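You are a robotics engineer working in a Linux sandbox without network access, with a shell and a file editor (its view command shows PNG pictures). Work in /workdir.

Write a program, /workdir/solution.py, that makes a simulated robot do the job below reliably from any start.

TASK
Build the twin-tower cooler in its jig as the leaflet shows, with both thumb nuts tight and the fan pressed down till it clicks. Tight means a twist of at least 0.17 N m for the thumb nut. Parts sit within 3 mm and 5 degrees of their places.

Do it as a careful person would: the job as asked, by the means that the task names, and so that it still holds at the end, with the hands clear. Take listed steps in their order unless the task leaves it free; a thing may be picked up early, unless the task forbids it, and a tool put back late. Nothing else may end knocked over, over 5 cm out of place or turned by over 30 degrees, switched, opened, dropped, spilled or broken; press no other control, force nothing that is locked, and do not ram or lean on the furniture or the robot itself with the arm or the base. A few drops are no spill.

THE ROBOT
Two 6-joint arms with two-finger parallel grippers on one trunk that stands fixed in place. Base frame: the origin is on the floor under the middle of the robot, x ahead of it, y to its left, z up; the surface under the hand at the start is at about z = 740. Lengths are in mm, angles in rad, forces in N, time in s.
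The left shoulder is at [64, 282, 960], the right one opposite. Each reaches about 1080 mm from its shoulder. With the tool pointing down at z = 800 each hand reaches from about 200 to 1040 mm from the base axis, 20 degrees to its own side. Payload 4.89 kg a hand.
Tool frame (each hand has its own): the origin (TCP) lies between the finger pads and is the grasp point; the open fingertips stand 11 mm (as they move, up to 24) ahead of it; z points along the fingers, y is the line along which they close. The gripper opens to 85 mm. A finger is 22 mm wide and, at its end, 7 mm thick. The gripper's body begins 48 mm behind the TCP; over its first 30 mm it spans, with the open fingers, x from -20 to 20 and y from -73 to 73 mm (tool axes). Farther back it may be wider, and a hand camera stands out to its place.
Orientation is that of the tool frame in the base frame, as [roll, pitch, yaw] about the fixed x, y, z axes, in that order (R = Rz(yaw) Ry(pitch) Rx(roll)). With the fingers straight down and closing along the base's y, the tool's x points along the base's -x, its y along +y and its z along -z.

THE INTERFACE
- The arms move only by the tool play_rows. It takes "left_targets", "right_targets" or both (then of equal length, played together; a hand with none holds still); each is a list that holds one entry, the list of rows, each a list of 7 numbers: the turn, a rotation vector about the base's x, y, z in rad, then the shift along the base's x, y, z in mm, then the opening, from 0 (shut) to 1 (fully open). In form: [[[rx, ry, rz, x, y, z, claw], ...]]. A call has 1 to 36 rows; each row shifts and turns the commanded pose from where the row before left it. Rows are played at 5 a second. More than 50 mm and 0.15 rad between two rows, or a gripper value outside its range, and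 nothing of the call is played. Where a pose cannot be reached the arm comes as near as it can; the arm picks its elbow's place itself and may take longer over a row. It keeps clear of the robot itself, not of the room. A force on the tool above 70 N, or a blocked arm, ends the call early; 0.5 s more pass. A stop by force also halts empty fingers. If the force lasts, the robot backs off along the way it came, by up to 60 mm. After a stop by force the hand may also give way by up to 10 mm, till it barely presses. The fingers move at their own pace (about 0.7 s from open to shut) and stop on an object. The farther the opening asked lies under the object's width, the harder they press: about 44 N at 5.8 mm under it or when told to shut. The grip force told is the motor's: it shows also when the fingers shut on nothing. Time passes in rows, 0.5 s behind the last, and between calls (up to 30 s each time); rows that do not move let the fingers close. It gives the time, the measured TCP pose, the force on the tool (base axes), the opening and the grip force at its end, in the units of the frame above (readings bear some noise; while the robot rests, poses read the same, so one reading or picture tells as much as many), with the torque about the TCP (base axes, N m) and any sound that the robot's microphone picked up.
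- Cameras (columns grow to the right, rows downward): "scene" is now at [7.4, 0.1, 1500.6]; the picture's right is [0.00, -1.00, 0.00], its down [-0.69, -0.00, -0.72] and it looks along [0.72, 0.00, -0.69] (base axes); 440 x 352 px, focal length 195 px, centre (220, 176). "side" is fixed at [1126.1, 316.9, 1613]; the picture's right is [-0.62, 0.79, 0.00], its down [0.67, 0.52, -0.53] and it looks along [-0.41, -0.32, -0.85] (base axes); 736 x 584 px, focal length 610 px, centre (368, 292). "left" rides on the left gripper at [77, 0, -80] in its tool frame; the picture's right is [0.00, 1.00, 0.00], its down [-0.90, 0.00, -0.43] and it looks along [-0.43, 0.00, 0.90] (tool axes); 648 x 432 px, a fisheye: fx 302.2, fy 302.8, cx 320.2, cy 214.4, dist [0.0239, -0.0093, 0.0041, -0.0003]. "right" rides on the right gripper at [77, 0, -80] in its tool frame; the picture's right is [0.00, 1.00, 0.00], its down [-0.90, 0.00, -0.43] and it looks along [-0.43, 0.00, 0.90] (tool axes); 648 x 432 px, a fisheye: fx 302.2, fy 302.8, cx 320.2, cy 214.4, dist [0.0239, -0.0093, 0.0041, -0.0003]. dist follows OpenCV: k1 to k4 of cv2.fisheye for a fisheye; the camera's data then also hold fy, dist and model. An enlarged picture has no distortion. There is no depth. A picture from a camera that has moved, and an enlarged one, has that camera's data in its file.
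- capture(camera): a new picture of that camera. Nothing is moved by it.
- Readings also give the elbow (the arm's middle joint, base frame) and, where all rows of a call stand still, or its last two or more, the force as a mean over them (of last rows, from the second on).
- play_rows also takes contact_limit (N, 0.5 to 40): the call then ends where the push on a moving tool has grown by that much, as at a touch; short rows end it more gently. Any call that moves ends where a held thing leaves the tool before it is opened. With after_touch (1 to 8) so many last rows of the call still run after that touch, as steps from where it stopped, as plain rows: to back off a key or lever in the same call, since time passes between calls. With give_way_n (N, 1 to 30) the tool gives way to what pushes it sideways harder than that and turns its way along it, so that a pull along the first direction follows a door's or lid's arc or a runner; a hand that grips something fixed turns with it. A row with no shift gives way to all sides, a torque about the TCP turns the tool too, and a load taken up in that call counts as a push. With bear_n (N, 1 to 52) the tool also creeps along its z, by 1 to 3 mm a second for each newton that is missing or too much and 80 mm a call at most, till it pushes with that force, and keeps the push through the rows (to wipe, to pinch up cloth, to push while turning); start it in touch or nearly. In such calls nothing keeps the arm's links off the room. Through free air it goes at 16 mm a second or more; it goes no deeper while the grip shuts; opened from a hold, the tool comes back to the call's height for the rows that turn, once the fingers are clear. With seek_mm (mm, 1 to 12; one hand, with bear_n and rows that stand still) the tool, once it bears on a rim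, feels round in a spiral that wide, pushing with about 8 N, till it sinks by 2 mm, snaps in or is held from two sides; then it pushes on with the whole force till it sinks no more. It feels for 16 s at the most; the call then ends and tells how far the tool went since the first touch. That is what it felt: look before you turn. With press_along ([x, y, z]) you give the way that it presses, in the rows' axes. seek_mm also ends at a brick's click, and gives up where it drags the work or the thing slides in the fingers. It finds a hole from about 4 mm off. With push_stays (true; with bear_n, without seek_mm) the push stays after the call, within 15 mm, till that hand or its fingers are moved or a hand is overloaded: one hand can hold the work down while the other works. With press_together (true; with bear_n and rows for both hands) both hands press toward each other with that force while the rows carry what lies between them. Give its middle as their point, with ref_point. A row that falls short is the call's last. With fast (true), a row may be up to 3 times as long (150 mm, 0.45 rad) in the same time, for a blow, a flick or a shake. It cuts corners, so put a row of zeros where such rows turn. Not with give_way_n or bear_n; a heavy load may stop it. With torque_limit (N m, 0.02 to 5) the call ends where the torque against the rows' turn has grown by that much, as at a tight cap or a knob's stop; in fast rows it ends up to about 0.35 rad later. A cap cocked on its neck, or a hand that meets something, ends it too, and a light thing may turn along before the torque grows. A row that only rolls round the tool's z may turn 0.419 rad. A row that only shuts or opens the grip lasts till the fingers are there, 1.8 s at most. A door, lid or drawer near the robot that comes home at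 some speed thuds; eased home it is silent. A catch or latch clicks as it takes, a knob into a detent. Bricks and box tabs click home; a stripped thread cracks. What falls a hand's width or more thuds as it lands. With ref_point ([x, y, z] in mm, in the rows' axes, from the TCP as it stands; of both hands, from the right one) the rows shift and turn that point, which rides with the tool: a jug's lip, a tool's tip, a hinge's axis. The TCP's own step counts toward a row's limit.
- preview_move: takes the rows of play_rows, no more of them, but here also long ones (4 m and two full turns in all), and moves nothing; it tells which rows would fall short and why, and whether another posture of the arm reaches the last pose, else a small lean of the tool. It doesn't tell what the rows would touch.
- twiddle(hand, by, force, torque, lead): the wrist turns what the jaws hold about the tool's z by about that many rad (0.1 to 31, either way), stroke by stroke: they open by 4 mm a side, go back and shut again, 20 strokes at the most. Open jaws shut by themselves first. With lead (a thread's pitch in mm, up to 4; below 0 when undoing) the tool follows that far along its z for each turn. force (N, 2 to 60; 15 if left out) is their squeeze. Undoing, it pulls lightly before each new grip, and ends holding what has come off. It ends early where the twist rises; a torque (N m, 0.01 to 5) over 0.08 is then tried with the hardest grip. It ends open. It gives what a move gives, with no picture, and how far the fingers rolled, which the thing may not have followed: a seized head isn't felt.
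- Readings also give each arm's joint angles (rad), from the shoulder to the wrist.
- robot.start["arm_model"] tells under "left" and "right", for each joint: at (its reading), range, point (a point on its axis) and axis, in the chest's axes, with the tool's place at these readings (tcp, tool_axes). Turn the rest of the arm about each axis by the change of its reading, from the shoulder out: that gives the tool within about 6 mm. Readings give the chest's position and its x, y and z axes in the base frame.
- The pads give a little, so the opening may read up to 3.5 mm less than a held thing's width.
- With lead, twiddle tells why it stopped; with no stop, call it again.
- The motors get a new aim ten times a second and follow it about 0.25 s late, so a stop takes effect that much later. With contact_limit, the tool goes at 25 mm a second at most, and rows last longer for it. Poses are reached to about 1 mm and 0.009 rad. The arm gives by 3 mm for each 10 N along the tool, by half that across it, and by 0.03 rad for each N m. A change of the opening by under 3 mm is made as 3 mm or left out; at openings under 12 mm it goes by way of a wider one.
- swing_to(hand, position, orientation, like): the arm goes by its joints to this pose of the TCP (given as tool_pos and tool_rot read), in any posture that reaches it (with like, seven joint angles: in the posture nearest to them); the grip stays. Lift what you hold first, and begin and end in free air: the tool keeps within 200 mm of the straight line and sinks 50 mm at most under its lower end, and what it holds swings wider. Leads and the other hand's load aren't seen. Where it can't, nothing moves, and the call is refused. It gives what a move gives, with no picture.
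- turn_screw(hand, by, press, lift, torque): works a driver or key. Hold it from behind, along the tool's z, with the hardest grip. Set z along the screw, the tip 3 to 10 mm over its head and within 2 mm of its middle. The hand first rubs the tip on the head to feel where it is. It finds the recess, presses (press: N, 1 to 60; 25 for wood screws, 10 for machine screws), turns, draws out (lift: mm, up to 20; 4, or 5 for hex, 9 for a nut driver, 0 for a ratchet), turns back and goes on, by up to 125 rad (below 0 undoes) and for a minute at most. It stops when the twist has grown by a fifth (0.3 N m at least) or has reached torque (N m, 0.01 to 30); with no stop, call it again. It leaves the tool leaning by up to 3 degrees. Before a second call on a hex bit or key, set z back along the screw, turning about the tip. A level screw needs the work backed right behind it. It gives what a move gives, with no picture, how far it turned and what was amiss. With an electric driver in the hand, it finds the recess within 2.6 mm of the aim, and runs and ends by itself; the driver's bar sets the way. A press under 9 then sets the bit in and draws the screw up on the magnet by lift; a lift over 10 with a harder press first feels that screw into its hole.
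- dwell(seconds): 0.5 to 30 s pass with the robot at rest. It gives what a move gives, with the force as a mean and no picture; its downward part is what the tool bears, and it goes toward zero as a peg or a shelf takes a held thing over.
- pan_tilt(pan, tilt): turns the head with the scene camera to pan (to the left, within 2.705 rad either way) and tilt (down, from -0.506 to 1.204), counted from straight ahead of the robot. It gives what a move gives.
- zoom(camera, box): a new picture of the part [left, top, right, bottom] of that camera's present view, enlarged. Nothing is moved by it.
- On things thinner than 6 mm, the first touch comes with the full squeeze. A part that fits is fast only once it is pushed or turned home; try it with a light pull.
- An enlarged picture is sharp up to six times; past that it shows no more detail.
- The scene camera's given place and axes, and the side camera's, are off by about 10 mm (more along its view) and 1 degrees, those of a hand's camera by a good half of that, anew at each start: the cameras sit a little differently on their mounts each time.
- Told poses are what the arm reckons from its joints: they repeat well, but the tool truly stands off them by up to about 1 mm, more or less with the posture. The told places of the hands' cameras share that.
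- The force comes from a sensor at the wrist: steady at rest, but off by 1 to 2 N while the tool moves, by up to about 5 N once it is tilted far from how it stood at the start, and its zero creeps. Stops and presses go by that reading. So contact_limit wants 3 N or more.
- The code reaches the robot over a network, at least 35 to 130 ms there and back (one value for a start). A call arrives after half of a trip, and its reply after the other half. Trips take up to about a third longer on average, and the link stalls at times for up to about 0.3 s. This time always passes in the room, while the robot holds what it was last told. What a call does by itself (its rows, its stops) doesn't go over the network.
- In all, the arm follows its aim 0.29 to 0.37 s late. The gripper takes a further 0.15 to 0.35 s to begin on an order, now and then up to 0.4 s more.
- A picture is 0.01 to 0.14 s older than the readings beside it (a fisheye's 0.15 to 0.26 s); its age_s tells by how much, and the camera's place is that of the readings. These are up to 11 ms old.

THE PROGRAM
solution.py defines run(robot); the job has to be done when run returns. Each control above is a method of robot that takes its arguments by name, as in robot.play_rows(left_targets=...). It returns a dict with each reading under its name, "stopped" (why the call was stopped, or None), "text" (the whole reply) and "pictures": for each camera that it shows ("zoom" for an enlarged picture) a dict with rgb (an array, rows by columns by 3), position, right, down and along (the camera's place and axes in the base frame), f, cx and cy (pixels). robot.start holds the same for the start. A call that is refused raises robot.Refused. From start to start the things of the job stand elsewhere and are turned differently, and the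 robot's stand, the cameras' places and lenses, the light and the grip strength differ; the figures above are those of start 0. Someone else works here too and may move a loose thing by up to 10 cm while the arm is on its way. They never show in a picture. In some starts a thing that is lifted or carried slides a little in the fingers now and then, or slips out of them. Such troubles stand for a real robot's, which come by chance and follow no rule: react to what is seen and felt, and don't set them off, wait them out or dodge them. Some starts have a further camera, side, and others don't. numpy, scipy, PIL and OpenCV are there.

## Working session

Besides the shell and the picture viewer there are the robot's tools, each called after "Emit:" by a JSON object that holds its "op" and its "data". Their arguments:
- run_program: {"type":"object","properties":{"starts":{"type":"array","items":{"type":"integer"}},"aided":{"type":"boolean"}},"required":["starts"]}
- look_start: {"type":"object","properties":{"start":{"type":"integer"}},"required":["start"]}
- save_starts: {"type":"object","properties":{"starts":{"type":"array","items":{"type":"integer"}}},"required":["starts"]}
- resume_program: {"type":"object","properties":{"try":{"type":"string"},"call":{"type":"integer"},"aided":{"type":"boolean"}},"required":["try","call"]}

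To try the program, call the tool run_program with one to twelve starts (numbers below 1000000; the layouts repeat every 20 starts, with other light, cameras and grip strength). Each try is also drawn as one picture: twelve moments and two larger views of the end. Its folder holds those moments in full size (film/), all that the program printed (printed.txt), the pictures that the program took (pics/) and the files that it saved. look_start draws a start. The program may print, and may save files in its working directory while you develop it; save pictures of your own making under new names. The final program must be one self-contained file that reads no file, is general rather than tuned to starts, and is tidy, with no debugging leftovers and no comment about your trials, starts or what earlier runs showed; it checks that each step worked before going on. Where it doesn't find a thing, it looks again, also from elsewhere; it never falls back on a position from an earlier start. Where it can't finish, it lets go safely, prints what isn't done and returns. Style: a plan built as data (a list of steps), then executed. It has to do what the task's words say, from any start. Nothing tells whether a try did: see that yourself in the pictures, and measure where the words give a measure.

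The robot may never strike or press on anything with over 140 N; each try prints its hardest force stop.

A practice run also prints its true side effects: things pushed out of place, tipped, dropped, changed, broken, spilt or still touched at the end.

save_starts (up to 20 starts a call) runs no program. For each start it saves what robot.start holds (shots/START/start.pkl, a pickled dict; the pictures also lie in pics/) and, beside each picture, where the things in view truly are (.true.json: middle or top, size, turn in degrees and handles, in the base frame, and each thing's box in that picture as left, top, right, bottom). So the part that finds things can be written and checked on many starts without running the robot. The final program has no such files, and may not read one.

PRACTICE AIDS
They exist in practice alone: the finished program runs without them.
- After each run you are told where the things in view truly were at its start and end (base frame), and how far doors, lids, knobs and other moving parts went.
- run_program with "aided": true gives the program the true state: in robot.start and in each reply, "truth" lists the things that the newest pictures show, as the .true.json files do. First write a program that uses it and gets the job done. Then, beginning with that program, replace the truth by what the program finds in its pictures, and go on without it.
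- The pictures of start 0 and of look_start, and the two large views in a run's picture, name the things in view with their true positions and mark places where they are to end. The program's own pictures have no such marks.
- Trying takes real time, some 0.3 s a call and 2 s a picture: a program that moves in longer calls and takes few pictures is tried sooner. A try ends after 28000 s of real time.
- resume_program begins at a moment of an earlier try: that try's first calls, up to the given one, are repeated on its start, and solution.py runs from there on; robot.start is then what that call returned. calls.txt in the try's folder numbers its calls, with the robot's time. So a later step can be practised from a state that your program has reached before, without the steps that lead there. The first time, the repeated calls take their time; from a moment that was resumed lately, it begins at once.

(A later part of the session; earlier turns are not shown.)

View /workdir/m.png

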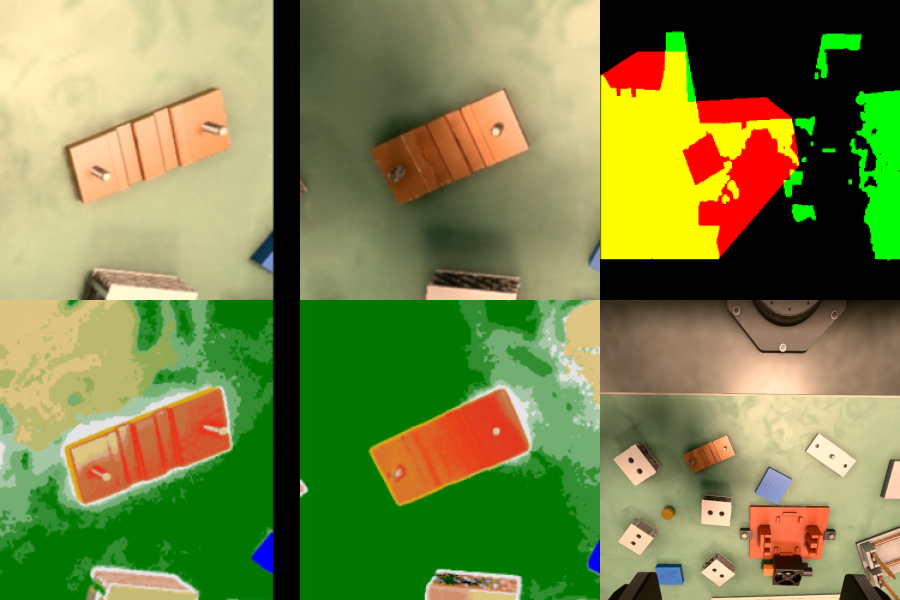

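```bash
cd /workdir && ls && ls src dev && wc -l src/* && cat src/d_search.py
```

```text
__pycache__
ana0.py
dev
m.png
m1.png
m2.png
mk.sh
mont.py
pics
runs
shots
solution.py
src
src_018
src_019
src_020
src_021
src_022
src_023
src_023pre
src_025
src_026
start0
dev:
a1.py
bench.py
bench.sh
brief.sh
cal.pkl
cal2.pkl
case_200_009.pkl
case_204_006.pkl
case_205_054.pkl
case_207_034.pkl
cases.txt
col.py
col2.pkl
col2.py
dbg.py
dbg2.py
drop.py
dropcfg.py
exp1.py
lf.py
lib0.py
m1.py
m2.py
m3.py
m4.py
meas.py
missing.py
run1.py
run2.py
run3.py
run4.py
solution_023.py
st.pkl
sub.py
sv.py
t1.py
t10.py
t11.py
t12.py
t13.py
t14.py
t15.py
t16.py
t17.py
t18.py
t19.py
t2.py
t20.py
t21.py
t22.py
t23.py
t24.py
t25.py
t26.py
t27.py
t28.py
t29.py
t3.py
t30.py
t31.py
t32.py
t33.py
t34.py
t35.py
t36.py
t37.py
t38.py
t39.py
t4.py
t40.py
t41.py
t42.py
t43.py
t44.py
t45.py
t46.py
t5.py
t6.py
t7.py
t8.py
t9.py
true306.pkl

src:
a_geom.py
b_models.py
c_vision.py
d_search.py
e_arm.py
f_plan.py
g_job.py
  217 src/a_geom.py
  129 src/b_models.py
  203 src/c_vision.py
  356 src/d_search.py
  151 src/e_arm.py
  133 src/f_plan.py
  478 src/g_job.py
 1667 total
# ---------------------------------------------------------------- finding things by colour and outline

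CHROMA = {'green': [(-0.35, -0.08), (0, 0), (0.12, 0.04)], 'pale': [(0.22, 0.11), (0.28, 0.07)],
          'blue': [(-0.65, 0.53), (-0.1, 0.43), (0.15, 0.27)], 'copper': [(0.38, 0.05), (0.65, -0.12), (0.8, -0.35)],
          'brass': [(0.3, -0.05), (0.45, -0.2), (0.5, -0.8), (0.27, -0.4)], 'red': [(0.55, 0.05), (0.9, -0.05), (1.25, -0.45)],
          'orange': [(0.6, -0.3), (0.8, -0.65), (1.1, -0.9)]}
CELL = 2.5
VOXEL = CELL * np.array([1, 1, 2])
FARTHEST = 1060
FLAT = np.array([6, 6, 0.3, 0, 0, 0.1])
SNUG = np.array([2, 2, 1, 0.04, 0.04, 0.03])
LOOSE = np.array([6, 6, 8, 0.15, 0.15, 0.1])
MAT = np.dstack(np.meshgrid(np.arange(300, 1220, CELL), np.arange(-600, 600, CELL), indexing='ij'))


@functools.lru_cache(None)
def chroma_tables():
    """For each colour, how well each chroma (against the mat's, from -2 to 2) suits it."""
    grid = np.dstack(np.mgrid[-2:2:0.02, -2:2:0.02])
    away = {colour: np.min([np.linalg.norm(grid - p, axis=2) for a, b in zip(path, path[1:]) for p in np.linspace(a, b, 15)], 0)
            for colour, path in CHROMA.items()}
    nearest = np.min(list(away.values()), 0)
    slack = 0.02 + 0.2 * np.minimum(away['green'], away['pale'])
    return {colour: np.exp(-((d - nearest) / slack) ** 2).astype(np.float32) for colour, d in away.items()}


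def likeness(view):
    """For each colour, how well each pixel suits it."""
    light, red, blue = np.moveaxis(view.features, 2, 0)
    mat = (red < -0.12) & (blue < 0.06) & (light > 4.5)
    bright, *tint = np.median(view.features[mat], 0) if mat.sum() > 200 else (5.1, -0.24, -0.1)
    i, j = (np.clip((c - t + 2) / 0.02 + 0.5, 0, 199).astype(int) for c, t in zip((red, blue), tint))
    like = {colour: table[i, j] for colour, table in chroma_tables().items()}
    like['copper'] = np.maximum(like['copper'], 0.8 * like['brass'])
    for shiny in ('copper', 'brass'):
        like[shiny] = np.maximum(like[shiny], 0.5 * like['pale'] * (light > 5.45))
    like['black'] = np.maximum(like['pale'] * np.clip((bright - 0.2 - light) / 0.25, 0, 1), light < 3.8)
    like['pale'] = like['pale'] * (light > 4.0)
    like['fins'] = np.maximum(like['pale'], like['black'])
    like['print'] = 1 - like['green']
    like['mat'] = like['green'] * (red < tint[0] + 0.11)
    return {colour: np.float32(image) for colour, image in like.items()}


def silhouettes(view, posed, grow=0):
    """For each colour, the pixels that the solids of that colour cover."""
    masks = {}
    for shape, T in posed:
        for solid in shape.solids:
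            mask = masks.setdefault(solid.colour, np.zeros(view.size[::-1], np.uint8))
            outline = cv2.convexHull(view.project(apply(T, solid.points)).clip(-2e4, 2e4).round().astype(np.int32))
            cv2.fillConvexPoly(mask, outline, 1)
    return {colour: cv2.dilate(mask, np.ones((2 * grow + 1,) * 2)) for colour, mask in masks.items()}


@functools.lru_cache(None)
def stencil(kind, rest):
    """The lower part of a resting thing from above: its height, its pose, and weights for each colour and its rim."""
    T = kind.rests[rest]
    middle = apply(T, kind.shape.middle)[:2]
    reach = int(kind.shape.radius / CELL) + 4
    cells = np.dstack(np.mgrid[-reach:reach + 1, -reach:reach + 1]) * CELL + middle
    starts = apply(inv(T), np.c_[cells.reshape(-1, 2), np.full(cells.size // 2, 300)])
    entries = kind.shape.entries(starts, np.tile(-300 * T[2, :3], (len(starts), 1)))
    tops = 300 * (1 - entries.min(0).reshape(cells.shape[:2]))
    colours = np.array([str(s.colour) for s in kind.shape.solids])[entries.argmin(0).reshape(tops.shape)]
    covered = np.isfinite(tops)
    low = covered & (tops < tops[covered].min() + 45)
    masks = {c: (low & (colours == c)).astype(np.float32) for c in kind.colours if (low & (colours == c)).any()}
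    total = sum(np.sqrt(mask.sum()) for mask in masks.values())
    rim = cv2.dilate(low.astype(np.float32), np.ones((7, 7))) * ~covered
    return np.median(tops[low]), shift(*-middle) @ T, {c: m / np.sqrt(m.sum()) / total for c, m in masks.items()}, rim / rim.sum()


@functools.lru_cache(None)
def probes(kind):
    """Points in and just outside a thing, with the number of the colour to be found there and their weights."""
    shape, random = kind.shape, np.random.default_rng(0)
    points = random.uniform(shape.points.min(0) - 9, shape.points.max(0) + 9, (20000, 3))
    depths = np.array([solid.depth(points) for solid in shape.solids])
    colours = np.array([str(solid.colour) for solid in shape.solids])[depths.argmin(0)]
    inner = [points[(np.abs(depths.min(0) + 3) < 1.5) & (colours == c)][:60 // len(kind.colours)] for c in kind.colours]
    groups = [*inner, points[np.abs(depths.min(0) - 6) < 2][:60]]
    shares = [1 / len(inner)] * len(inner) + [-0.7]
    return (np.vstack(groups), np.hstack([[n] * len(group) for n, group in enumerate(groups)]),
            np.hstack([[share / len(group)] * len(group) for share, group in zip(shares, groups)]))


def relief(posed):
    """For each cell of the table, the height up to which the posed shapes fill it."""
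    tops = np.full(MAT.shape[:2], TABLE)
    for shape, T in posed:
        near = np.linalg.norm(MAT - apply(T, shape.middle)[:2], axis=2) < shape.radius
        starts = apply(inv(T), np.c_[MAT[near], np.full(near.sum(), TABLE + 300)])
        entries = shape.entries(starts, np.tile(-300 * T[2, :3], (len(starts), 1)), -1)
        tops[near] = np.maximum(tops[near], TABLE + 300 * (1 - entries.min(0)))
    return tops


def filling(kind, spaces, tops, spins, places):
    """For many poses: how well the thing fills, and no more than fills, the spaces of its colours, and its gap to the relief."""
    points, space, weights = probes(kind)
    points = points @ spins.as_matrix().transpose(0, 2, 1) + places[:, None]
    cells = ((points - (*MAT[0, 0], TABLE)) / VOXEL).round().astype(int)
    inside = cells.clip(0, np.array(spaces.shape[1:]) - 1)
    i, j, k = np.moveaxis(inside, 2, 0)
    return (spaces[space, i, j, k] * (inside == cells).all(2)) @ weights, (points[..., 2] - tops[i, j])[:, weights > 0].min(1) - 4


def meeting(shape, some, view, steps, spins, places):
    """For many poses: how well some of a shape's edge points run along the steps in a view."""
    at, axes, eyes = shape.at[some], spins.as_matrix().transpose(0, 2, 1), spins.inv().apply(view.pose[:3, 3] - places)
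    front1, front2 = (eyes @ n[some].T > (at * n[some]).sum(1) for n in (shape.n1, shape.n2))
    shown = np.where(shape.crease[some], front1 | front2, front1 ^ front2)
    uv, onward = (view.project(points @ axes + places[:, None]) for points in (at, at + shape.along[some]))
    along = ((onward - uv) @ (1, 1j)) ** 2
    return -((sample(steps, uv) @ (1, -1j) * along).real / (np.abs(along) + 1e-3) * shown).sum(1) / (shown.sum(1) + 3)


def softened(steps, blur):
    """The steps of a view, blurred by so many pixels but kept about as strong."""
    steps = cv2.GaussianBlur(steps, (0, 0), blur) * np.float32(np.hypot(1, 0.8 * blur))
    return steps / np.maximum(1, np.linalg.norm(steps, axis=2, keepdims=True) / 0.8)


def climb(kind, seeds, spaces, tops, grains, most=6):
    """The best few of many random poses through the seed points, after each has climbed toward colours and edges."""
    shape, (points, _, weights), random = kind.shape, probes(kind), np.random.default_rng(len(seeds))
    odds = shape.weight * (0.15 + shape.crease)
    some = random.choice(len(odds), 70, p=odds / odds.sum())
    count = 1200 if grains else 4000
    spins = Rotation.from_quat(random.normal(size=(count, 4)))
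    places = random.choice(seeds, count) - spins.apply(random.choice(points[weights > 0], count))
    places[:, 2] -= filling(kind, spaces, tops, spins, places)[1]
    for blur in (4, 2.5, 1.2):
        soft = [(view, softened(steps, blur * scale)) for view, scale, steps in grains]

        def score(*poses):
            filled, gap = filling(kind, spaces, tops, *poses)
            met = sum(meeting(shape, some, *each, *poses) / len(soft) for each in soft)
            return filled + 2 * met - 0.02 * np.maximum(np.abs(gap) - 3, 0)

        scores = score(spins, places)
        for stride in blur * np.geomspace(3, 0.8, 45):
            spun = Rotation.from_rotvec(random.normal(size=places.shape) * stride / shape.radius) * spins
            pivots = random.choice(points, len(places))
            moved = places + spins.apply(pivots) - spun.apply(pivots) + random.normal(size=places.shape) * stride / 3
            new = score(spun, moved)
            better = (new > scores)[:, None]
            spins = Rotation.from_quat(np.where(better, spun.as_quat(), spins.as_quat()))
            places, scores = np.where(better, moved, places), np.maximum(scores, new)
        keep = np.argsort(-scores)[:len(scores) * 2 // 3]
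        spins, places = spins[keep], places[keep]
    found = []
    for T in map(frame, places, spins.as_matrix()):
        if len(found) < most and not any(kind.same(T, U, 10, 0.3) for U in found):
            found.append(T)
    return found


def cell_of(point):
    return tuple(((point[:2] - MAT[0, 0]) / CELL).clip(0, np.array(MAT.shape[:2]) - 1).astype(int))


def spare_room(free, posed):
    """For each cell of the table, how far it is from cells that are not free or lie under one of the posed shapes."""
    free = free.copy()
    for shape, T in posed:
        cells = (apply(T, shape.points)[:, 1::-1] - MAT[0, 0, ::-1]) / CELL
        cv2.fillConvexPoly(free, cv2.convexHull(cells.astype(np.int32)), 0)
    return CELL * cv2.distanceTransform(free, cv2.DIST_L2, 5)


def correlate(image, weights, yaw):
    spin = cv2.getRotationMatrix2D((len(weights) // 2,) * 2, float(yaw), 1)
    return cv2.filter2D(image, -1, cv2.warpAffine(weights, spin, weights.shape), borderType=cv2.BORDER_CONSTANT)


class Search:
    """Looks for things on the mat, in those parts of some views that the known things leave unexplained."""

    def __init__(self, views, known=()):
        self.sharp, self.views, self.known = views, [view.halved() for view in views], []
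        self.like = [likeness(view) for view in self.views]
        self.open = [1 - silhouettes(view, [(view.fingers, view.tool)], 2)[None].astype(np.float32) for view in self.views]
        self.taken = [np.zeros_like(free) for free in self.open]
        self.mat = np.zeros(MAT.shape[:2], np.uint8)
        patches = cv2.findContours(self.bare('mat'), cv2.RETR_EXTERNAL, cv2.CHAIN_APPROX_SIMPLE)[0]
        if patches:
            cv2.fillConvexPoly(self.mat, cv2.convexHull(max(patches, key=cv2.contourArea)), 1)
        for shape, T in known:
            self.explain(shape, T)

    def explain(self, shape, T):
        """Take a thing as known: its pixels count as mat from now on, and but little for other things."""
        self.known.append((shape, T))
        if shape is LEAFLET.shape:
            self.mat[(spare_room(self.mat, [(BEHIND_LEAFLET, T)]) == 0) | (MAT[..., 0] > FARTHEST)] = 0
        for view, like, before in zip(self.views, self.like, self.taken):
            masks = silhouettes(view, [(shape, T)], 2)
            taken = np.max([mask if colour in (None, 'print') else mask * like[colour] for colour, mask in masks.items()], 0)
            after = np.maximum(before, 0.8 * taken, dtype=np.float32)
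            for colour, image in like.items():
                like[colour] = np.maximum(image, after / 0.8) if colour == 'green' else image * (1 - after) / (1 - before)
            before[:] = after

    def bare(self, colour='green'):
        """The cells of the table that show the mat or a known thing."""
        green = self.from_above([colour], 0)[0][colour] > 0.6
        return cv2.morphologyEx(green.astype(np.uint8), cv2.MORPH_OPEN, np.ones((5, 5)))

    def from_above(self, colours, height, fewest=1):
        """How well each cell of a level plane suits each colour in the mean, and the mat at best, over all views."""
        grid, totals, empty = ((*MAT[0, 0], TABLE + height), CELL, MAT.shape[:2]), 0, 0
        for view, like, free in zip(self.views, self.like, self.open):
            layers = view.on_level(cv2.merge([free, *(free * like[c] for c in ('green', *colours))]), *grid)
            totals, empty = totals + layers, np.maximum(empty, layers[..., 1])
        return {c: totals[..., 2 + n] / np.maximum(totals[..., 0], fewest) for n, c in enumerate(colours)}, empty

    def guesses(self, kind, rest, most=12):
        """Rough poses at which the thing's stencil suits the colours best."""
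        height, T, weights, rim = stencil(kind, rest)
        maps, empty = self.from_above(weights, height)
        yaws = np.arange(0, 360 / kind.turns if T[2, 2] > 0.99 else 360, 10)
        if kind is LEAFLET:
            yaws = np.arange(-120, -59, 2.5)
        scores = [sum(correlate(maps[c], w, yaw) for c, w in weights.items()) * (0.15 + 0.85 * correlate(empty, rim, yaw))
                  for yaw in yaws]
        best, which = np.max(scores, 0) * self.mat, np.argmax(scores, 0)
        found = []
        while len(found) < most and best.max() > 0.2:
            cell = np.unravel_index(best.argmax(), best.shape)
            found.append(shift(*MAT[cell], TABLE) @ turn(z=np.radians(yaws[which[cell]])) @ T)
            best[np.linalg.norm(MAT - MAT[cell], axis=2) < max(22, kind.shape.radius / 3)] = 0
        return found

    def tumbles(self, kind):
        """Rough poses, any way up: all over the first known thing, and where the colours crowd most there and at two others."""
        layers = [self.from_above(kind.colours, height, 3)[0] for height in np.arange(0, 150, VOXEL[2])]
        spaces = np.array([[layer[c] ** 2 * self.mat for layer in layers] for c in kind.colours]).transpose(0, 2, 3, 1)
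        spaces, radius = np.concatenate([spaces, spaces.max(0, keepdims=True)]), kind.shape.radius
        crowd = cv2.GaussianBlur(spaces[-1].max(2), (0, 0), radius / 2 / CELL)
        things = [thing for thing in self.known if thing[0] is not LEAFLET.shape]
        main, others = (spare_room(np.ones_like(self.mat), posed) for posed in (things[:1], things[1:]))
        regions = [np.pad(main[..., None] == 0, ((0, 0), (0, 0), (6, 0)))]
        for away in (main, others, others):
            peak = np.unravel_index((crowd * (away < radius)).argmax(), crowd.shape)
            near = np.linalg.norm(MAT - MAT[peak], axis=2) < 1.3 * radius
            crowd[near] = 0
            space = spaces[-1] * near[..., None]
            regions.append(space > 0.5 * ndimage.minimum_filter(space, (2, 2, 1)).max())
        tops = relief(things)
        for seeds in (np.argwhere(region) * VOXEL + (*MAT[0, 0], TABLE) for region in regions if region.any()):
            yield from climb(kind, seeds, spaces, tops, [] if kind is PIPE else self.grains(kind, np.median(seeds, 0)))

    def grains(self, kind, place):
        """For the sharpest views of a place: the view, its pixels to a millimetre, and its steps that no known edge explains.

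        A step is a pair of numbers, up to 1 long, that points at twice its angle in the picture.
        """
        found, leaflets = [], [thing for thing in self.known if thing[0] is LEAFLET.shape]
        usable = [(view.picture['f'] / np.linalg.norm(view.pose[:3, 3] - place), view, like)
                  for view, like in zip(self.views, self.like)
                  if view.clear(place + corners((-25, 25), (-25, 25), 0), leaflets).all()]
        for scale, view, like in sorted(usable, key=first)[-5:]:
            weight = 0.6 + 0.4 * cv2.dilate(np.max([like[c] for c in kind.colours], 0), np.ones((5, 5)))
            for shape, T in self.near(kind.shape, shift(*place), 100):
                edges = Edges(shape, T, view, 0)
                dashes = edges.local[:, None] + shape.along[edges.index, None] * [[-1.3], [1.3]]
                cv2.polylines(weight, view.project(apply(T, dashes)).round().astype(np.int32), False, 0.1, 2)
            step = (cv2.Sobel(view.features, -1, 1, 0) + 1j * cv2.Sobel(view.features, -1, 0, 1)) / 4
            square = (step * step).sum(2)
            square *= weight / (np.abs(square) + 0.15 ** 2)
            found.append((view, scale, np.dstack([square.real, square.imag])))
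        return found

    def showing(self, shape, T):
        return [v for v in self.sharp if v.contains(v.project(apply(T, shape.points))).mean() > 0.3]

    def colour_share(self, shape, T):
        """The share of a posed shape's pixels that have its colours; a part may be hidden, but no colour lacking."""
        suited, shown, whole, each = 0, 0, 1, 0
        for view, like, free, taken in zip(self.views, self.like, self.open, self.taken):
            masks = {c: mask * free for c, mask in silhouettes(view, [(shape, T)]).items() if c}
            covered = np.max(list(masks.values()), 0)
            suited += np.max([mask * like[c] for c, mask in masks.items()], 0).sum()
            shown, whole = shown + (covered * (1 - taken)).sum(), whole + covered.sum()
            each += np.array([((mask * like[c]).sum(), 0.15 * mask.sum() + 0.1) for c, mask in masks.items()])
        return suited / max(shown, 0.4 * whole) * min(1, *each[:, 0] / each[:, 1])

    def can_lie(self, kind, T):
        """Whether a posed thing is over the mat and rests on it or on known things, without being inside them."""
        (points, _, weights), near = probes(kind), self.near(kind.shape, T, 10)
        outer, inner = (np.min([at[:, 2] - TABLE, *(other.depth(apply(inv(U), at)) for other, U in near)], 0)
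                        for at in (apply(T, kind.shape.at), apply(T, points[weights > 0])))
        over_mat = self.mat[cell_of(apply(T, kind.shape.middle))]
        return over_mat and outer.min() < 4 and (outer < -3).mean() < 0.04 and (inner < -1).mean() < 0.15

    def near(self, shape, T, reach):
        middle = apply(T, shape.middle)
        return [(s, U) for s, U in self.known if np.linalg.norm(apply(U, s.middle) - middle) < s.radius + shape.radius + reach]

    def refined(self, kind, T, free):
        """How well the edges are borne out, and the pose, after fitting them."""
        views, near = self.showing(kind.shape, T), self.near(kind.shape, T, 100)
        for reach in (np.clip(kind.shape.radius / 4, 9, 20), 6, 3) if kind.shape.radius > 50 or free[3] else (9, 3):
            T, quality = fit(kind.shape, T, views, free, reach, near)
        return quality, T

    def at_hints(self, kind, hints):
        """Fitted poses near given ones."""
        for T in hints:
            if self.colour_share(kind.shape, T) > 0.3:
                yield self.refined(kind, T, FLAT if kind.lies_level(T) else SNUG)

    def at_rest(self, kind, rest=0):
        """Fitted poses in one of a thing's ways of lying on the table."""
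        for T in self.guesses(kind, rest):
            if self.colour_share(kind.shape, T) > 0.33:
                yaws = (0, 2) if kind in (PACK, COVER, HOLDER) else range(8) if kind is NUT and abs(T[2, 2]) < 0.9 else (0,)
                spun = [nudged(T, np.r_[0, 0, 0, 0, 0, yaw * np.pi / 4], apply(T, kind.shape.middle)) for yaw in yaws]
                quality, T = max((self.refined(kind, U, FLAT) for U in spun), key=first)
                leaning = self.refined(kind, raised(T, 8), LOOSE) if kind is FAN else (0, T)
                yield max((quality, T), (leaning[0] - 0.03, leaning[1]), key=first)

    def anyhow(self, kind, hints):
        """Fitted poses of a thing that may lie any way up, and on top of others; the best are tried a little shifted too."""
        share, merit = functools.partial(self.colour_share, kind.shape), functools.partial(self.merit, kind)
        level = [found for rest in range(len(kind.rests)) for found in self.at_rest(kind, rest)]
        hints = sorted(hints, key=share)[-6:]
        tilted = [T @ nudged(np.eye(4), np.r_[0, 0, 0, 0.3 * axis], kind.shape.middle) for T in hints for axis in (X, -X, Y, -Y)]
        starts = [T for T in [*hints, *sorted(tilted, key=share)[-6:], *self.tumbles(kind)] if share(T) > 0.22]
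        starts += [T @ twin for T in starts for twin in kind.twins] + [raised(T, 8) for _, T in level]
        leaning = [self.refined(kind, T, LOOSE) for T in starts]
        for _, T in sorted(leaning, key=merit)[-2:]:
            leaning += [self.refined(kind, T @ shift(*by * axis), LOOSE) for axis in (X, Y, Z) for by in (-11, 11)]
        return [(quality, T) for quality, T in level + [(q - 0.03, T) for q, T in leaning] if self.can_lie(kind, T)]

    def merit(self, kind, fitted):
        """How well a fitted pose is borne out by edges and colours together."""
        quality, T = fitted
        return quality * np.sqrt(self.colour_share(kind.shape, T))

    def best(self, kind, candidates, count, least):
        """The scores and poses of up to so many things of a kind; those that score enough then count as known."""
        pool, (points, _, weights) = list(candidates), probes(kind)
        while pool and count:
            score, T = max(((self.merit(kind, fitted), fitted[1]) for fitted in pool), key=first)
            yield score, T
            if score <= least:
                break
            self.explain(kind.shape, T)
            pool = [(q, U) for q, U in pool if kind.shape.inside(apply(inv(T) @ U, points[weights > 0])).mean() < 0.15]
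            count -= 1
```

```bash
cd /workdir && cat dev/t46.py dev/t40.py dev/t25.py dev/bench.sh dev/sub.py mk.sh
```

```text
exec(open('/workdir/dev/t40.py').read())
J,V,view,N=plain('026_start433'); print(N,J.jig[:3,3],[a.mount[:3,3] for a in J.arms])
_best=Search.best; SS=[]
def best(self,kind,cands,count,least):
    SS[:]=[self]
    for s,T in _best(self,kind,cands,count,least):
        print(f'{kind.name[-5:]}{tuple(map(int,apply(T,kind.shape.middle)))}:{s:.2f}/{self.colour_share(kind.shape,T):.2f}',end=' '); yield s,T
Search.best=best
print(J.take_stock(V,[])); S=SS[0]
T=shift(518,-205,740)@turn(z=np.radians(-157)); print('mat',S.mat[cell_of(T[:3,3])])
for a in (0,np.pi/2):
    q,U=S.refined(BASE,T@turn(z=a),FLAT); print(q,U[:3,3],S.colour_share(BASE.shape,U),S.can_lie(BASE,U))
p=np.array([518,-205,750.]); ims=[]; labs=[]
for v in V:
    c=v.project(p)
    if not v.contains(c): continue
    h=int(np.linalg.norm(v.project(p+90*v.pose[:3,0])-c)); c=c.astype(int)
    for im,L in ((np.ascontiguousarray(v.picture['rgb']),ims),(labels(likeness(v)),labs)):
        L.append(cv2.resize(cv2.copyMakeBorder(im,h*2,h*2,h*2,h*2,0)[c[1]+h:c[1]+3*h,c[0]+h:c[0]+3*h],(250,250)))
m=np.dstack([S.mat*255,S.bare('mat')*255,S.mat*0]).astype('u1')[::-1,::-1]
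save(ims+[cv2.resize(m,(250,250))]+labs+[V[7].picture['rgb']],len(ims)+1,w=300)
# replay from the pictures of a plain run
import sys
__name__='x'; exec(open('/workdir/dev/t9.py').read())
def plain(run):
    J=Job(Rb); F=sorted(glob.glob(f'/workdir/runs/{run}/pics/*_zoom.png'))
    def view(n,side,width=85):
        arm=J.arms[side=='r']; pic=json.load(open(F[n][:-3]+'json')); pic['rgb']=cv2.imread(F[n])[:,:,::-1].copy()
        return View(pic,arm.mount,camera_pose(pic)@inv(arm.eye),jaws(width))
    V=[view(n,s) for n,s in enumerate('llllrrrrrrrlll')]
    jig=Search(V[:8]).guesses(JIG,0)[0]
    for arm in J.arms[::-1]:
        own=[v for v in V if v.mount is arm.mount]
        for reach in (30, 20, 14, 6, 6, 2): jig=fit(JIG.shape, jig, own, [8, 8, 0, 0, 0, 0.1], reach, mount_free=[5, 5, 9, 0.01, 0.01, 0.01])[0]
    J.jig=jig
    return J,V,view,len(F)
# replay of many stock pickles: scores of what is found
import sys
__name__='x'; exec(open('/workdir/dev/t9.py').read())
_best=Search.best; OUT=[]
def best(self,kind,cands,count,least):
    for s,T in _best(self,kind,cands,count,least):
        OUT.append((kind,s,T,least)); yield s,T
Search.best=best
for f in sys.argv[1:]:
    OUT.clear(); J,V=load(f); t=time.time(); r=J.take_stock(V,list(J.parts))
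    print(f[9:].replace('start','').replace('/stock','/')[:-4],len(V),'v',*[f'{"*"*(l in (LIKELY,LIKELY-0.12))}{k.name[-5:]}{tuple(map(int,apply(T,k.shape.middle)))}t{np.degrees(np.arccos(T[2,2].clip(-1,1))):.0f}:{s:.2f}'.replace(', ',',') for k,s,T,l in OUT if s<0.58 or l in (LIKELY,LIKELY-0.12)],'UNSURE'*(not r[1]),f'{time.time()-t:.0f}s',flush=True)
#!/bin/sh
cd /workdir; python dev/bench.py 0/2 "$@" > /tmp/b1 2>&1 & python dev/bench.py 1/2 "$@" > /tmp/b2 2>&1; wait; cat /tmp/b1 /tmp/b2 | sort -k2,3
def sub(p,*pairs):
    s=open(p).read()
    for a,b in pairs:
        assert s.count(a)==1,(p,a[:70],s.count(a)); s=s.replace(a,b)
    open(p,'w').write(s)
#!/bin/sh
cd /workdir; cat src/a_geom.py src/b_models.py src/c_vision.py src/d_search.py src/e_arm.py src/f_plan.py src/g_job.py "$@" > solution.py; python -m py_compile solution.py
```

```bash
cd /workdir && cat src/a_geom.py src/c_vision.py
```

```text
"""Builds the twin-tower cooler in its jig.

The job is the list PLAN at the end of this file. Things are found by fitting their shapes to pictures from the
hand cameras, and each part is seen in the fingers and then in its seat before the next step begins. After a
setback the table is looked over afresh and the step is taken again.
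"""
import collections
import dataclasses
import functools
import itertools
import operator

import cv2
import numpy as np
from scipy import ndimage
from scipy.spatial import ConvexHull
from scipy.spatial.transform import Rotation

# ---------------------------------------------------------------- poses (4 x 4, mm and rad)

TABLE = 740.0


def frame(pos=(0, 0, 0), rot=None):
    T = np.eye(4)
    T[:3, 3] = pos
    if rot is not None:
        T[:3, :3] = rot
    return T


def shift(x=0.0, y=0.0, z=0.0):
    return frame((x, y, z))


def turn(x=0.0, y=0.0, z=0.0):
    """The turn by a rotation vector."""
    return frame(rot=cv2.Rodrigues(np.array([x, y, z], float))[0])


def raised(T, by):
    return shift(z=by) @ T


def drawn_back(T, by):
    return T @ shift(z=-by)


def inv(T):
    return frame(-T[:3, :3].T @ T[:3, 3], T[:3, :3].T)


def apply(T, points):
    return np.asarray(points, float) @ T[:3, :3].T + T[:3, 3]


def turn_between(A, B):
    """Rotation vector, in base axes, that takes the orientation of A to that of B."""
    return Rotation.from_matrix(B[:3, :3] @ A[:3, :3].T).as_rotvec()


def angle_between(A, B):
    return np.linalg.norm(turn_between(A, B))


def distance(A, B):
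    return np.linalg.norm(A[:3, 3] - B[:3, 3])


def unit(v):
    return v / np.maximum(np.linalg.norm(v, axis=-1, keepdims=True), 1e-9)


DOWN = turn(y=np.pi)


# ---------------------------------------------------------------- shapes made of convex solids

class Solid:
    """Convex hull of points, as bounding planes and edges."""

    def __init__(self, points, colour=None):
        self.points, self.colour = np.array(points, float), colour
        hull = ConvexHull(self.points)
        self.planes = np.unique(hull.equations.round(5), axis=0)
        self.low, self.high, self.middle = self.points.min(0), self.points.max(0), self.points.mean(0)
        self.radius = np.linalg.norm(self.points - self.middle, axis=1).max()
        self.edges = []
        for i, triangle in enumerate(hull.simplices):
            for k, j in enumerate(hull.neighbors[i]):
                n1, n2 = hull.equations[i, :3], hull.equations[j, :3]
                if i < j and n1 @ n2 < 0.9999:
                    self.edges.append((*self.points[np.delete(triangle, k)], n1, n2))

    def depth(self, points):
        """How far points lie outside; below zero inside."""
        return (points @ self.planes[:, :3].T + self.planes[:, 3]).max(-1)

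    def entry(self, starts, rays, grow):
        """Share of each ray after which it enters the solid; infinite where it misses."""
        room = grow - starts @ self.planes[:, :3].T - self.planes[:, 3]
        rate = rays @ self.planes[:, :3].T
        t = room / np.where(np.abs(rate) < 1e-9, 1e-9, rate)
        enter = np.where(rate <= -1e-9, t, 0).max(1).clip(0)
        leave = np.where(rate > -1e-9, t, 1).min(1).clip(None, 1)
        return np.where(enter < leave, enter, np.inf)


def corners(x, y, z):
    return list(itertools.product(*(np.atleast_1d(v) for v in (x, y, z))))


def box(x, y, z, colour=None):
    return Solid(corners(x, y, z), colour)


def circle(middle, radius, axis=(0, 0, 1), sides=20):
    axis = unit(np.array(axis, float))
    u = unit(np.cross(axis, (0, 1, 0) if abs(axis[1]) < 0.9 else (1, 0, 0)))
    a = np.arange(sides)[:, None] * 2 * np.pi / sides
    return np.array(middle) + 1.006 * radius * (np.cos(a) * u + np.sin(a) * np.cross(axis, u))


def rod(x, y, profile, colour=None, sides=20):
    """Upright turned solid; the profile lists (height, radius)."""
    return Solid(np.vstack([circle((x, y, z), r, sides=sides) for z, r in profile]), colour)


def ring(middle, radius, normal=(0, 0, 1)):
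    """A circle drawn on a face, such as a hole's rim."""
    points = circle(middle, radius, normal, 20 if radius < 10 else 48)
    return [line(a, b, normal) for a, b in zip(points, np.roll(points, 1, 0))]


def line(a, b, normal=(0, 0, 1)):
    return tuple(np.array(v, float) for v in (a, b, normal, normal))


def mirrored(solids, x=True, y=True):
    signs = corners([1, -1] if x else 1, [1, -1] if y else 1, 1)
    return [Solid(s.points * sign, s.colour) for s in solids for sign in signs]


class Shape:
    """A thing's solids, with sample points along those of its edges that can show in a picture."""

    def __init__(self, solids, marks=(), spacing=2.5):
        self.solids, self.marks = solids, list(marks)
        self.points = np.vstack([s.points for s in solids])
        self.middle = (self.points.min(0) + self.points.max(0)) / 2
        self.radius = np.linalg.norm(self.points - self.middle, axis=1).max()
        self.middles, self.radii = np.array([s.middle for s in solids]), np.array([s.radius for s in solids])
        rows = []
        for a, b, n1, n2 in [e for s in solids for e in s.edges] + self.marks:
            length = np.linalg.norm(b - a)
            count = int(np.ceil(length / spacing))
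            crease = n1 @ n2 < 0.85 or n1 @ n2 > 0.9999
            rows += [[*(a + (b - a) * (k + 0.5) / count), *unit(b - a), *n1, *n2, crease, length / count / spacing]
                     for k in range(count)]
        rows = np.array(rows)
        at, n1, n2 = rows[:, 0:3], rows[:, 6:9], rows[:, 9:12]
        dot = (n1 * n2).sum(1, keepdims=True)
        past1, past2 = unit(n2 - dot * n1), unit(n1 - dot * n2)
        flush1 = self.inside(at + 0.3 * past1 - 0.05 * n1) & ~self.inside(at + 0.3 * past1 + 0.05 * n1)
        flush2 = self.inside(at + 0.3 * past2 - 0.05 * n2) & ~self.inside(at + 0.3 * past2 + 0.05 * n2)
        seam = (flush1 | flush2) & (dot[:, 0] < 0.9999)
        rows = rows[~seam]
        self.at, self.along, self.n1, self.n2 = np.split(rows[:, :12], 4, axis=1)
        self.crease, self.weight = rows[:, 12] > 0, rows[:, 13]

    def depth(self, points):
        return np.min([s.depth(points) for s in self.solids], axis=0)

    def inside(self, points):
        return self.depth(points) < 0

    def entries(self, starts, rays, grow=0.0):
        """For each solid and ray, the share of the ray after which it enters."""
        out, ways = np.full((len(self.solids), len(starts)), np.inf), unit(rays)
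        ahead = self.middles @ ways.T - (starts * ways).sum(1)
        squared = (self.middles ** 2).sum(1)[:, None] - 2 * self.middles @ starts.T + (starts ** 2).sum(1)
        reach = self.radii[:, None] + 2 * abs(grow)
        near = (squared - ahead ** 2 < reach ** 2) & (ahead > -reach)
        for i in np.flatnonzero(near.any(1)):
            out[i, near[i]] = self.solids[i].entry(starts[near[i]], rays[near[i]], grow)
        return out

    def hides(self, points, eye, grow):
        return np.isfinite(self.entries(points, eye - points, grow)).any(0)

    def gap(self, points, far):
        """Least distance of the points from the shape, or `far` if that is less."""
        points = points[np.linalg.norm(points - self.middle, axis=1) < self.radius + far]
        for solid in self.solids if len(points) else ():
            near = ((points > solid.low - far) & (points < solid.high + far)).all(1)
            if near.any():
                far = min(far, solid.depth(points[near]).min())
            if far < 0:
                break
        return far


def joined(posed):
    """One shape from several, each given with its pose."""
    return Shape([Solid(apply(T, s.points), s.colour) for shape, T in posed for s in shape.solids],
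                 [(*apply(T, m[:2]), *np.array(m[2:]) @ T[:3, :3].T) for shape, T in posed for m in shape.marks])


def clearance(shape, T, others, far):
    """Least gap between a posed shape and other posed shapes, or `far` if that is less."""
    for other, U in others:
        if far >= 0 and np.linalg.norm(apply(T, shape.middle) - apply(U, other.middle)) < shape.radius + other.radius + far:
            far = other.gap(apply(inv(U) @ T, shape.at), far)
            far = shape.gap(apply(inv(T) @ U, other.at), far) if far >= 0 else far
    return far


# ---------------------------------------------------------------- pictures and edge fitting

first, second = operator.itemgetter(0), operator.itemgetter(1)


def camera_pose(picture):
    axes = np.column_stack([picture[k] for k in ('right', 'down', 'along')])
    return frame(picture['position'], Rotation.from_matrix(axes).as_matrix())


def project(lens, pose, points):
    q = apply(inv(pose), points)
    xy = q[..., :2] / np.maximum(q[..., 2:], 1e-3)
    if lens.get('model') == 'fisheye':
        r = np.maximum(np.linalg.norm(xy, axis=-1, keepdims=True), 1e-9)
        a = np.arctan(r)
        xy = xy / r * a * np.polyval([*np.array(lens['dist'])[::-1], 1], a * a)
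    return xy * [lens['f'], lens.get('fy', lens['f'])] + [lens['cx'] - 0.5, lens['cy'] - 0.5]


class View:
    """A picture from a hand. `told` is the camera's pose as given, `mount` the correction found for it."""

    def __init__(self, picture, mount, tool, fingers):
        self.picture, self.mount, self.tool, self.fingers = picture, mount, tool, fingers
        self.told = camera_pose(picture)
        rgb = cv2.GaussianBlur(np.asarray(picture['rgb'], np.float32), (0, 0), 0.7)
        r, g, b = np.moveaxis(np.log(rgb + 25), 2, 0)
        self.features = np.dstack([(r + 2 * g + b) / 4, 1.2 * (r - g), 0.8 * (b - g)])
        self.size = np.array(rgb.shape[1::-1])

    @property
    def pose(self):
        return self.told @ self.mount

    def halved(self):
        lens = {key: self.picture[key] / 2 for key in ('f', 'cx', 'cy')}
        rgb = cv2.resize(np.asarray(self.picture['rgb']), None, fx=0.5, fy=0.5, interpolation=cv2.INTER_AREA)
        return View({**self.picture, **lens, 'rgb': rgb}, self.mount, self.tool, self.fingers)

    def project(self, points):
        return project(self.picture, self.pose, points)

    def on_level(self, image, corner, cell, shape):
        """An image of this view as it falls on a level grid of cells, with rows along x; zero outside the picture."""
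        f, cx, cy = (self.picture[key] for key in ('f', 'cx', 'cy'))
        grid = np.array([(0, cell, 0, 0), (cell, 0, 0, 0), (*corner, 1)]).T
        warp = np.array([(f, 0, cx - 0.5), (0, f, cy - 0.5), (0, 0, 1)]) @ inv(self.pose)[:3] @ grid
        return cv2.warpPerspective(image, warp, shape[::-1], flags=cv2.INTER_LINEAR | cv2.WARP_INVERSE_MAP)

    def contains(self, uv, margin=3):
        return ((uv > margin) & (uv < self.size - 1 - margin)).all(-1)

    def clear(self, points, others=()):
        """Which points lie in the picture with nothing known in front of them."""
        ok = self.contains(self.project(points))
        for shape, T in [(self.fingers, self.tool), *others]:
            back = inv(T)
            ok[ok] = ~shape.hides(apply(back, points[ok]), apply(back, self.pose[:3, 3]), 0.8)
        return ok


def sample(image, uv):
    uv = uv.astype(np.float32)
    return cv2.remap(image, uv[..., 0], uv[..., 1], cv2.INTER_LINEAR, borderMode=cv2.BORDER_REPLICATE)


class Edges:
    """The edges of a posed shape that one view should show, and the steps in the picture across each."""

    def __init__(self, shape, T, view, reach, others=()):
        eye = apply(inv(T), view.pose[:3, 3])
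        sight = unit(eye - shape.at)
        front1, front2 = (shape.n1 * sight).sum(1) > 0, (shape.n2 * sight).sum(1) > 0
        shown = np.where(shape.crease, front1 | front2, front1 ^ front2)
        shown[shown] = ~shape.hides(shape.at[shown], eye, -0.12)
        shown[shown] = apply(T, shape.at[shown])[:, 2] > TABLE - 3
        self.whole = shape.weight[shown].sum()
        shown[shown] = view.clear(apply(T, shape.at[shown]), others)
        self.view, self.index = view, np.flatnonzero(shown)
        self.local = shape.at[shown]
        if not len(self.local):
            return
        points = apply(T, self.local)
        self.uv = view.project(points)
        rate = np.stack([(view.project(points + 0.1 * e) - self.uv) / 0.1 for e in np.eye(3)], -1)
        along = np.einsum('nij,nj->ni', rate, shape.along[shown] @ T[:3, :3].T)
        self.across = unit(along[:, ::-1] * [1, -1])
        self.slope = np.einsum('ni,nij->nj', self.across, rate)
        self.scale = np.median(np.linalg.norm(self.slope, axis=1))
        self.weight = shape.weight[shown] * np.minimum(1, 1.3 * np.linalg.norm(along, axis=1) / self.scale)
        self.span = int(np.ceil(reach * self.scale)) + 3
        offsets = np.arange(-self.span - 1, self.span + 2)
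        grid = self.uv[:, None] + offsets[None, :, None] * self.across[:, None]
        stride = np.clip(0.5 * self.scale, 0.8, 1.5)
        profile = np.mean([sample(view.features, grid + k * stride * unit(along)[:, None]) for k in (-2, -1, 0, 1, 2)], 0)
        self.steps = np.linalg.norm(profile[:, 2:] - profile[:, :-2], axis=2)
        low, mid, high = self.steps[:, :-2], self.steps[:, 1:-1], self.steps[:, 2:]
        place = offsets[2:-2] + 0.5 * (low - high) / np.minimum(low - 2 * mid + high, -1e-6)
        strength = np.where((mid > low) & (mid >= high), mid ** 2 / (mid ** 2 + 0.1 ** 2), 0)
        best = np.argsort(-strength, 1)[:, :6]
        self.places = np.take_along_axis(place, best, 1)
        self.strengths = np.take_along_axis(strength, best, 1)

    def match(self, T, blur):
        """Miss (px) of each edge point from the steps near it, and how much that is to be trusted."""
        moved = ((self.view.project(apply(T, self.local)) - self.uv) * self.across).sum(1)
        misses = self.places - moved[:, None]
        sigma = np.hypot(blur * self.scale, 0.7)
        likely = self.strengths * np.exp(-0.5 * (misses / sigma) ** 2)
        total = likely.sum(1) + 1e-9
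        return (likely * misses).sum(1) / total, total / (total + 0.15)

    def jacobian(self, T, pivot):
        points = apply(T, self.local)
        return np.hstack([self.slope, np.cross(points - pivot, self.slope)])


def nudged(T, step, pivot):
    return shift(*(pivot + step[:3])) @ turn(*step[3:]) @ shift(*-pivot) @ T


def fit(shape, T, views, free, reach=3.0, others=(), mount_free=None):
    """Pose at which the shape's edges best meet the pictures, with the share of them that is borne out.

    The columns of `free` are the motions allowed (shift and turn in base axes), each as large as it is
    unsure. With `mount_free` the camera's correction, which the views share, is found along with it.
    """
    free = np.diag(free) if np.ndim(free) == 1 else free
    mount_free = np.zeros(6) if mount_free is None else np.asarray(mount_free)
    n = free.shape[1]
    gone = np.zeros(n + 6)
    sets = []
    for blur in (reach / 2, reach / 4, min(reach / 8, 0.3)):
        sets = [e for e in (Edges(shape, T, v, max(2.5 * blur, 1.0), others) for v in views) if len(e.local)]
        for sharpness in (1, 1, 0.8, 0.8, 0.6, 0.6):
            pivot = apply(T, shape.middle)
            lhs, rhs = np.eye(n + 6), -gone
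            for e in sets:
                miss, trust = e.match(T, blur * sharpness)
                camera = e.view.pose
                by_camera = -e.jacobian(T, camera[:3, 3]) @ np.kron(np.eye(2), camera[:3, :3])
                J = np.hstack([e.jacobian(T, pivot) @ free, by_camera * mount_free])
                w = trust * e.weight / 4
                lhs, rhs = lhs + (J.T * w) @ J, rhs + (J.T * w) @ miss
            step = np.linalg.solve(lhs, rhs)
            gone += step
            T = nudged(T, free @ step[:n], pivot)
            if mount_free.any():
                change = step[n:] * mount_free
                views[0].mount[:] = views[0].mount @ shift(*change[:3]) @ turn(*change[3:])
    seen = sum(e.weight.sum() for e in sets)
    if seen < 0.15 * sum(e.whole for e in sets) + 3:
        return T, 0.0
    return T, sum((e.match(T, 0.2)[1] * e.weight).sum() for e in sets) / seen


def scan(shape, T, view, span, about, others):
    """Of the poses within a span of T, in the axes of the pose `about`, a few whose edges meet the strongest steps."""
    edges = Edges(shape, T, view, 0, others)
    if not len(edges.local):
        return []
    lever = np.linalg.norm(apply(T, edges.local) - about[:3, 3], axis=1).mean()
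    pitch = 1.25 / np.repeat([1, lever], 3)
    grid = np.array(list(itertools.product(*(np.arange(-n, n + 1) for n in np.round(span / pitch)))))
    moves = np.tile(np.eye(4), (len(grid), 1, 1))
    moves[:, :3, 3], moves[:, :3, :3] = (grid * pitch)[:, :3], Rotation.from_rotvec((grid * pitch)[:, 3:]).as_matrix()
    poses = about @ moves @ inv(about) @ T
    some = slice(None, None, 1 + len(edges.local) // 200)
    soft, across = cv2.GaussianBlur(view.features, (0, 0), 0.45 * edges.scale), 0.7 * edges.scale * edges.across[some]

    def score(batch):
        uv = view.project(edges.local[some] @ batch[:, :3, :3].transpose(0, 2, 1) + batch[:, None, :3, 3])
        steps = ((sample(soft, uv + across) - sample(soft, uv - across)) ** 2).sum(2)
        return steps / (steps + 0.12 ** 2) @ edges.weight[some]

    scores, found = np.hstack([score(batch) for batch in np.array_split(poses, 1 + len(poses) // 500)]), []
    for _ in range(5):
        found.append(poses[scores.argmax()])
        scores[np.abs(grid - grid[scores.argmax()]).max(1) < 2] = 0
    return found


def locate(shape, T, view, slack, span, others=(), about=None):
    """Pose of a thing expected at T, and how well it is seen.

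    The pose lies within the slack, unless one within the wider span suits the picture clearly better.
    """
    about = shift(*apply(T, shape.middle)) if about is None else about
    axes, span = np.kron(np.eye(2), about[:3, :3]), np.array(span, float)
    near, quality = fit(shape, T, [view], axes * slack, 2, others)
    fits = [fit(shape, U, [view], axes * np.maximum(slack, span / 6), 1.6, others)
            for U in scan(shape, T, view, span, about, others)]
    far, better = max(fits, key=second, default=(T, 0))
    return (far, better) if better > quality + 0.07 else (near, quality)


def evidence(shape, T, view, others):
    """How much more of a posed shape's edges is borne out by a picture than not."""
    edges = Edges(shape, T, view, 1, others)
    return (edges.match(T, 0.3)[1] - 0.5) @ edges.weight if len(edges.local) else 0.0
```

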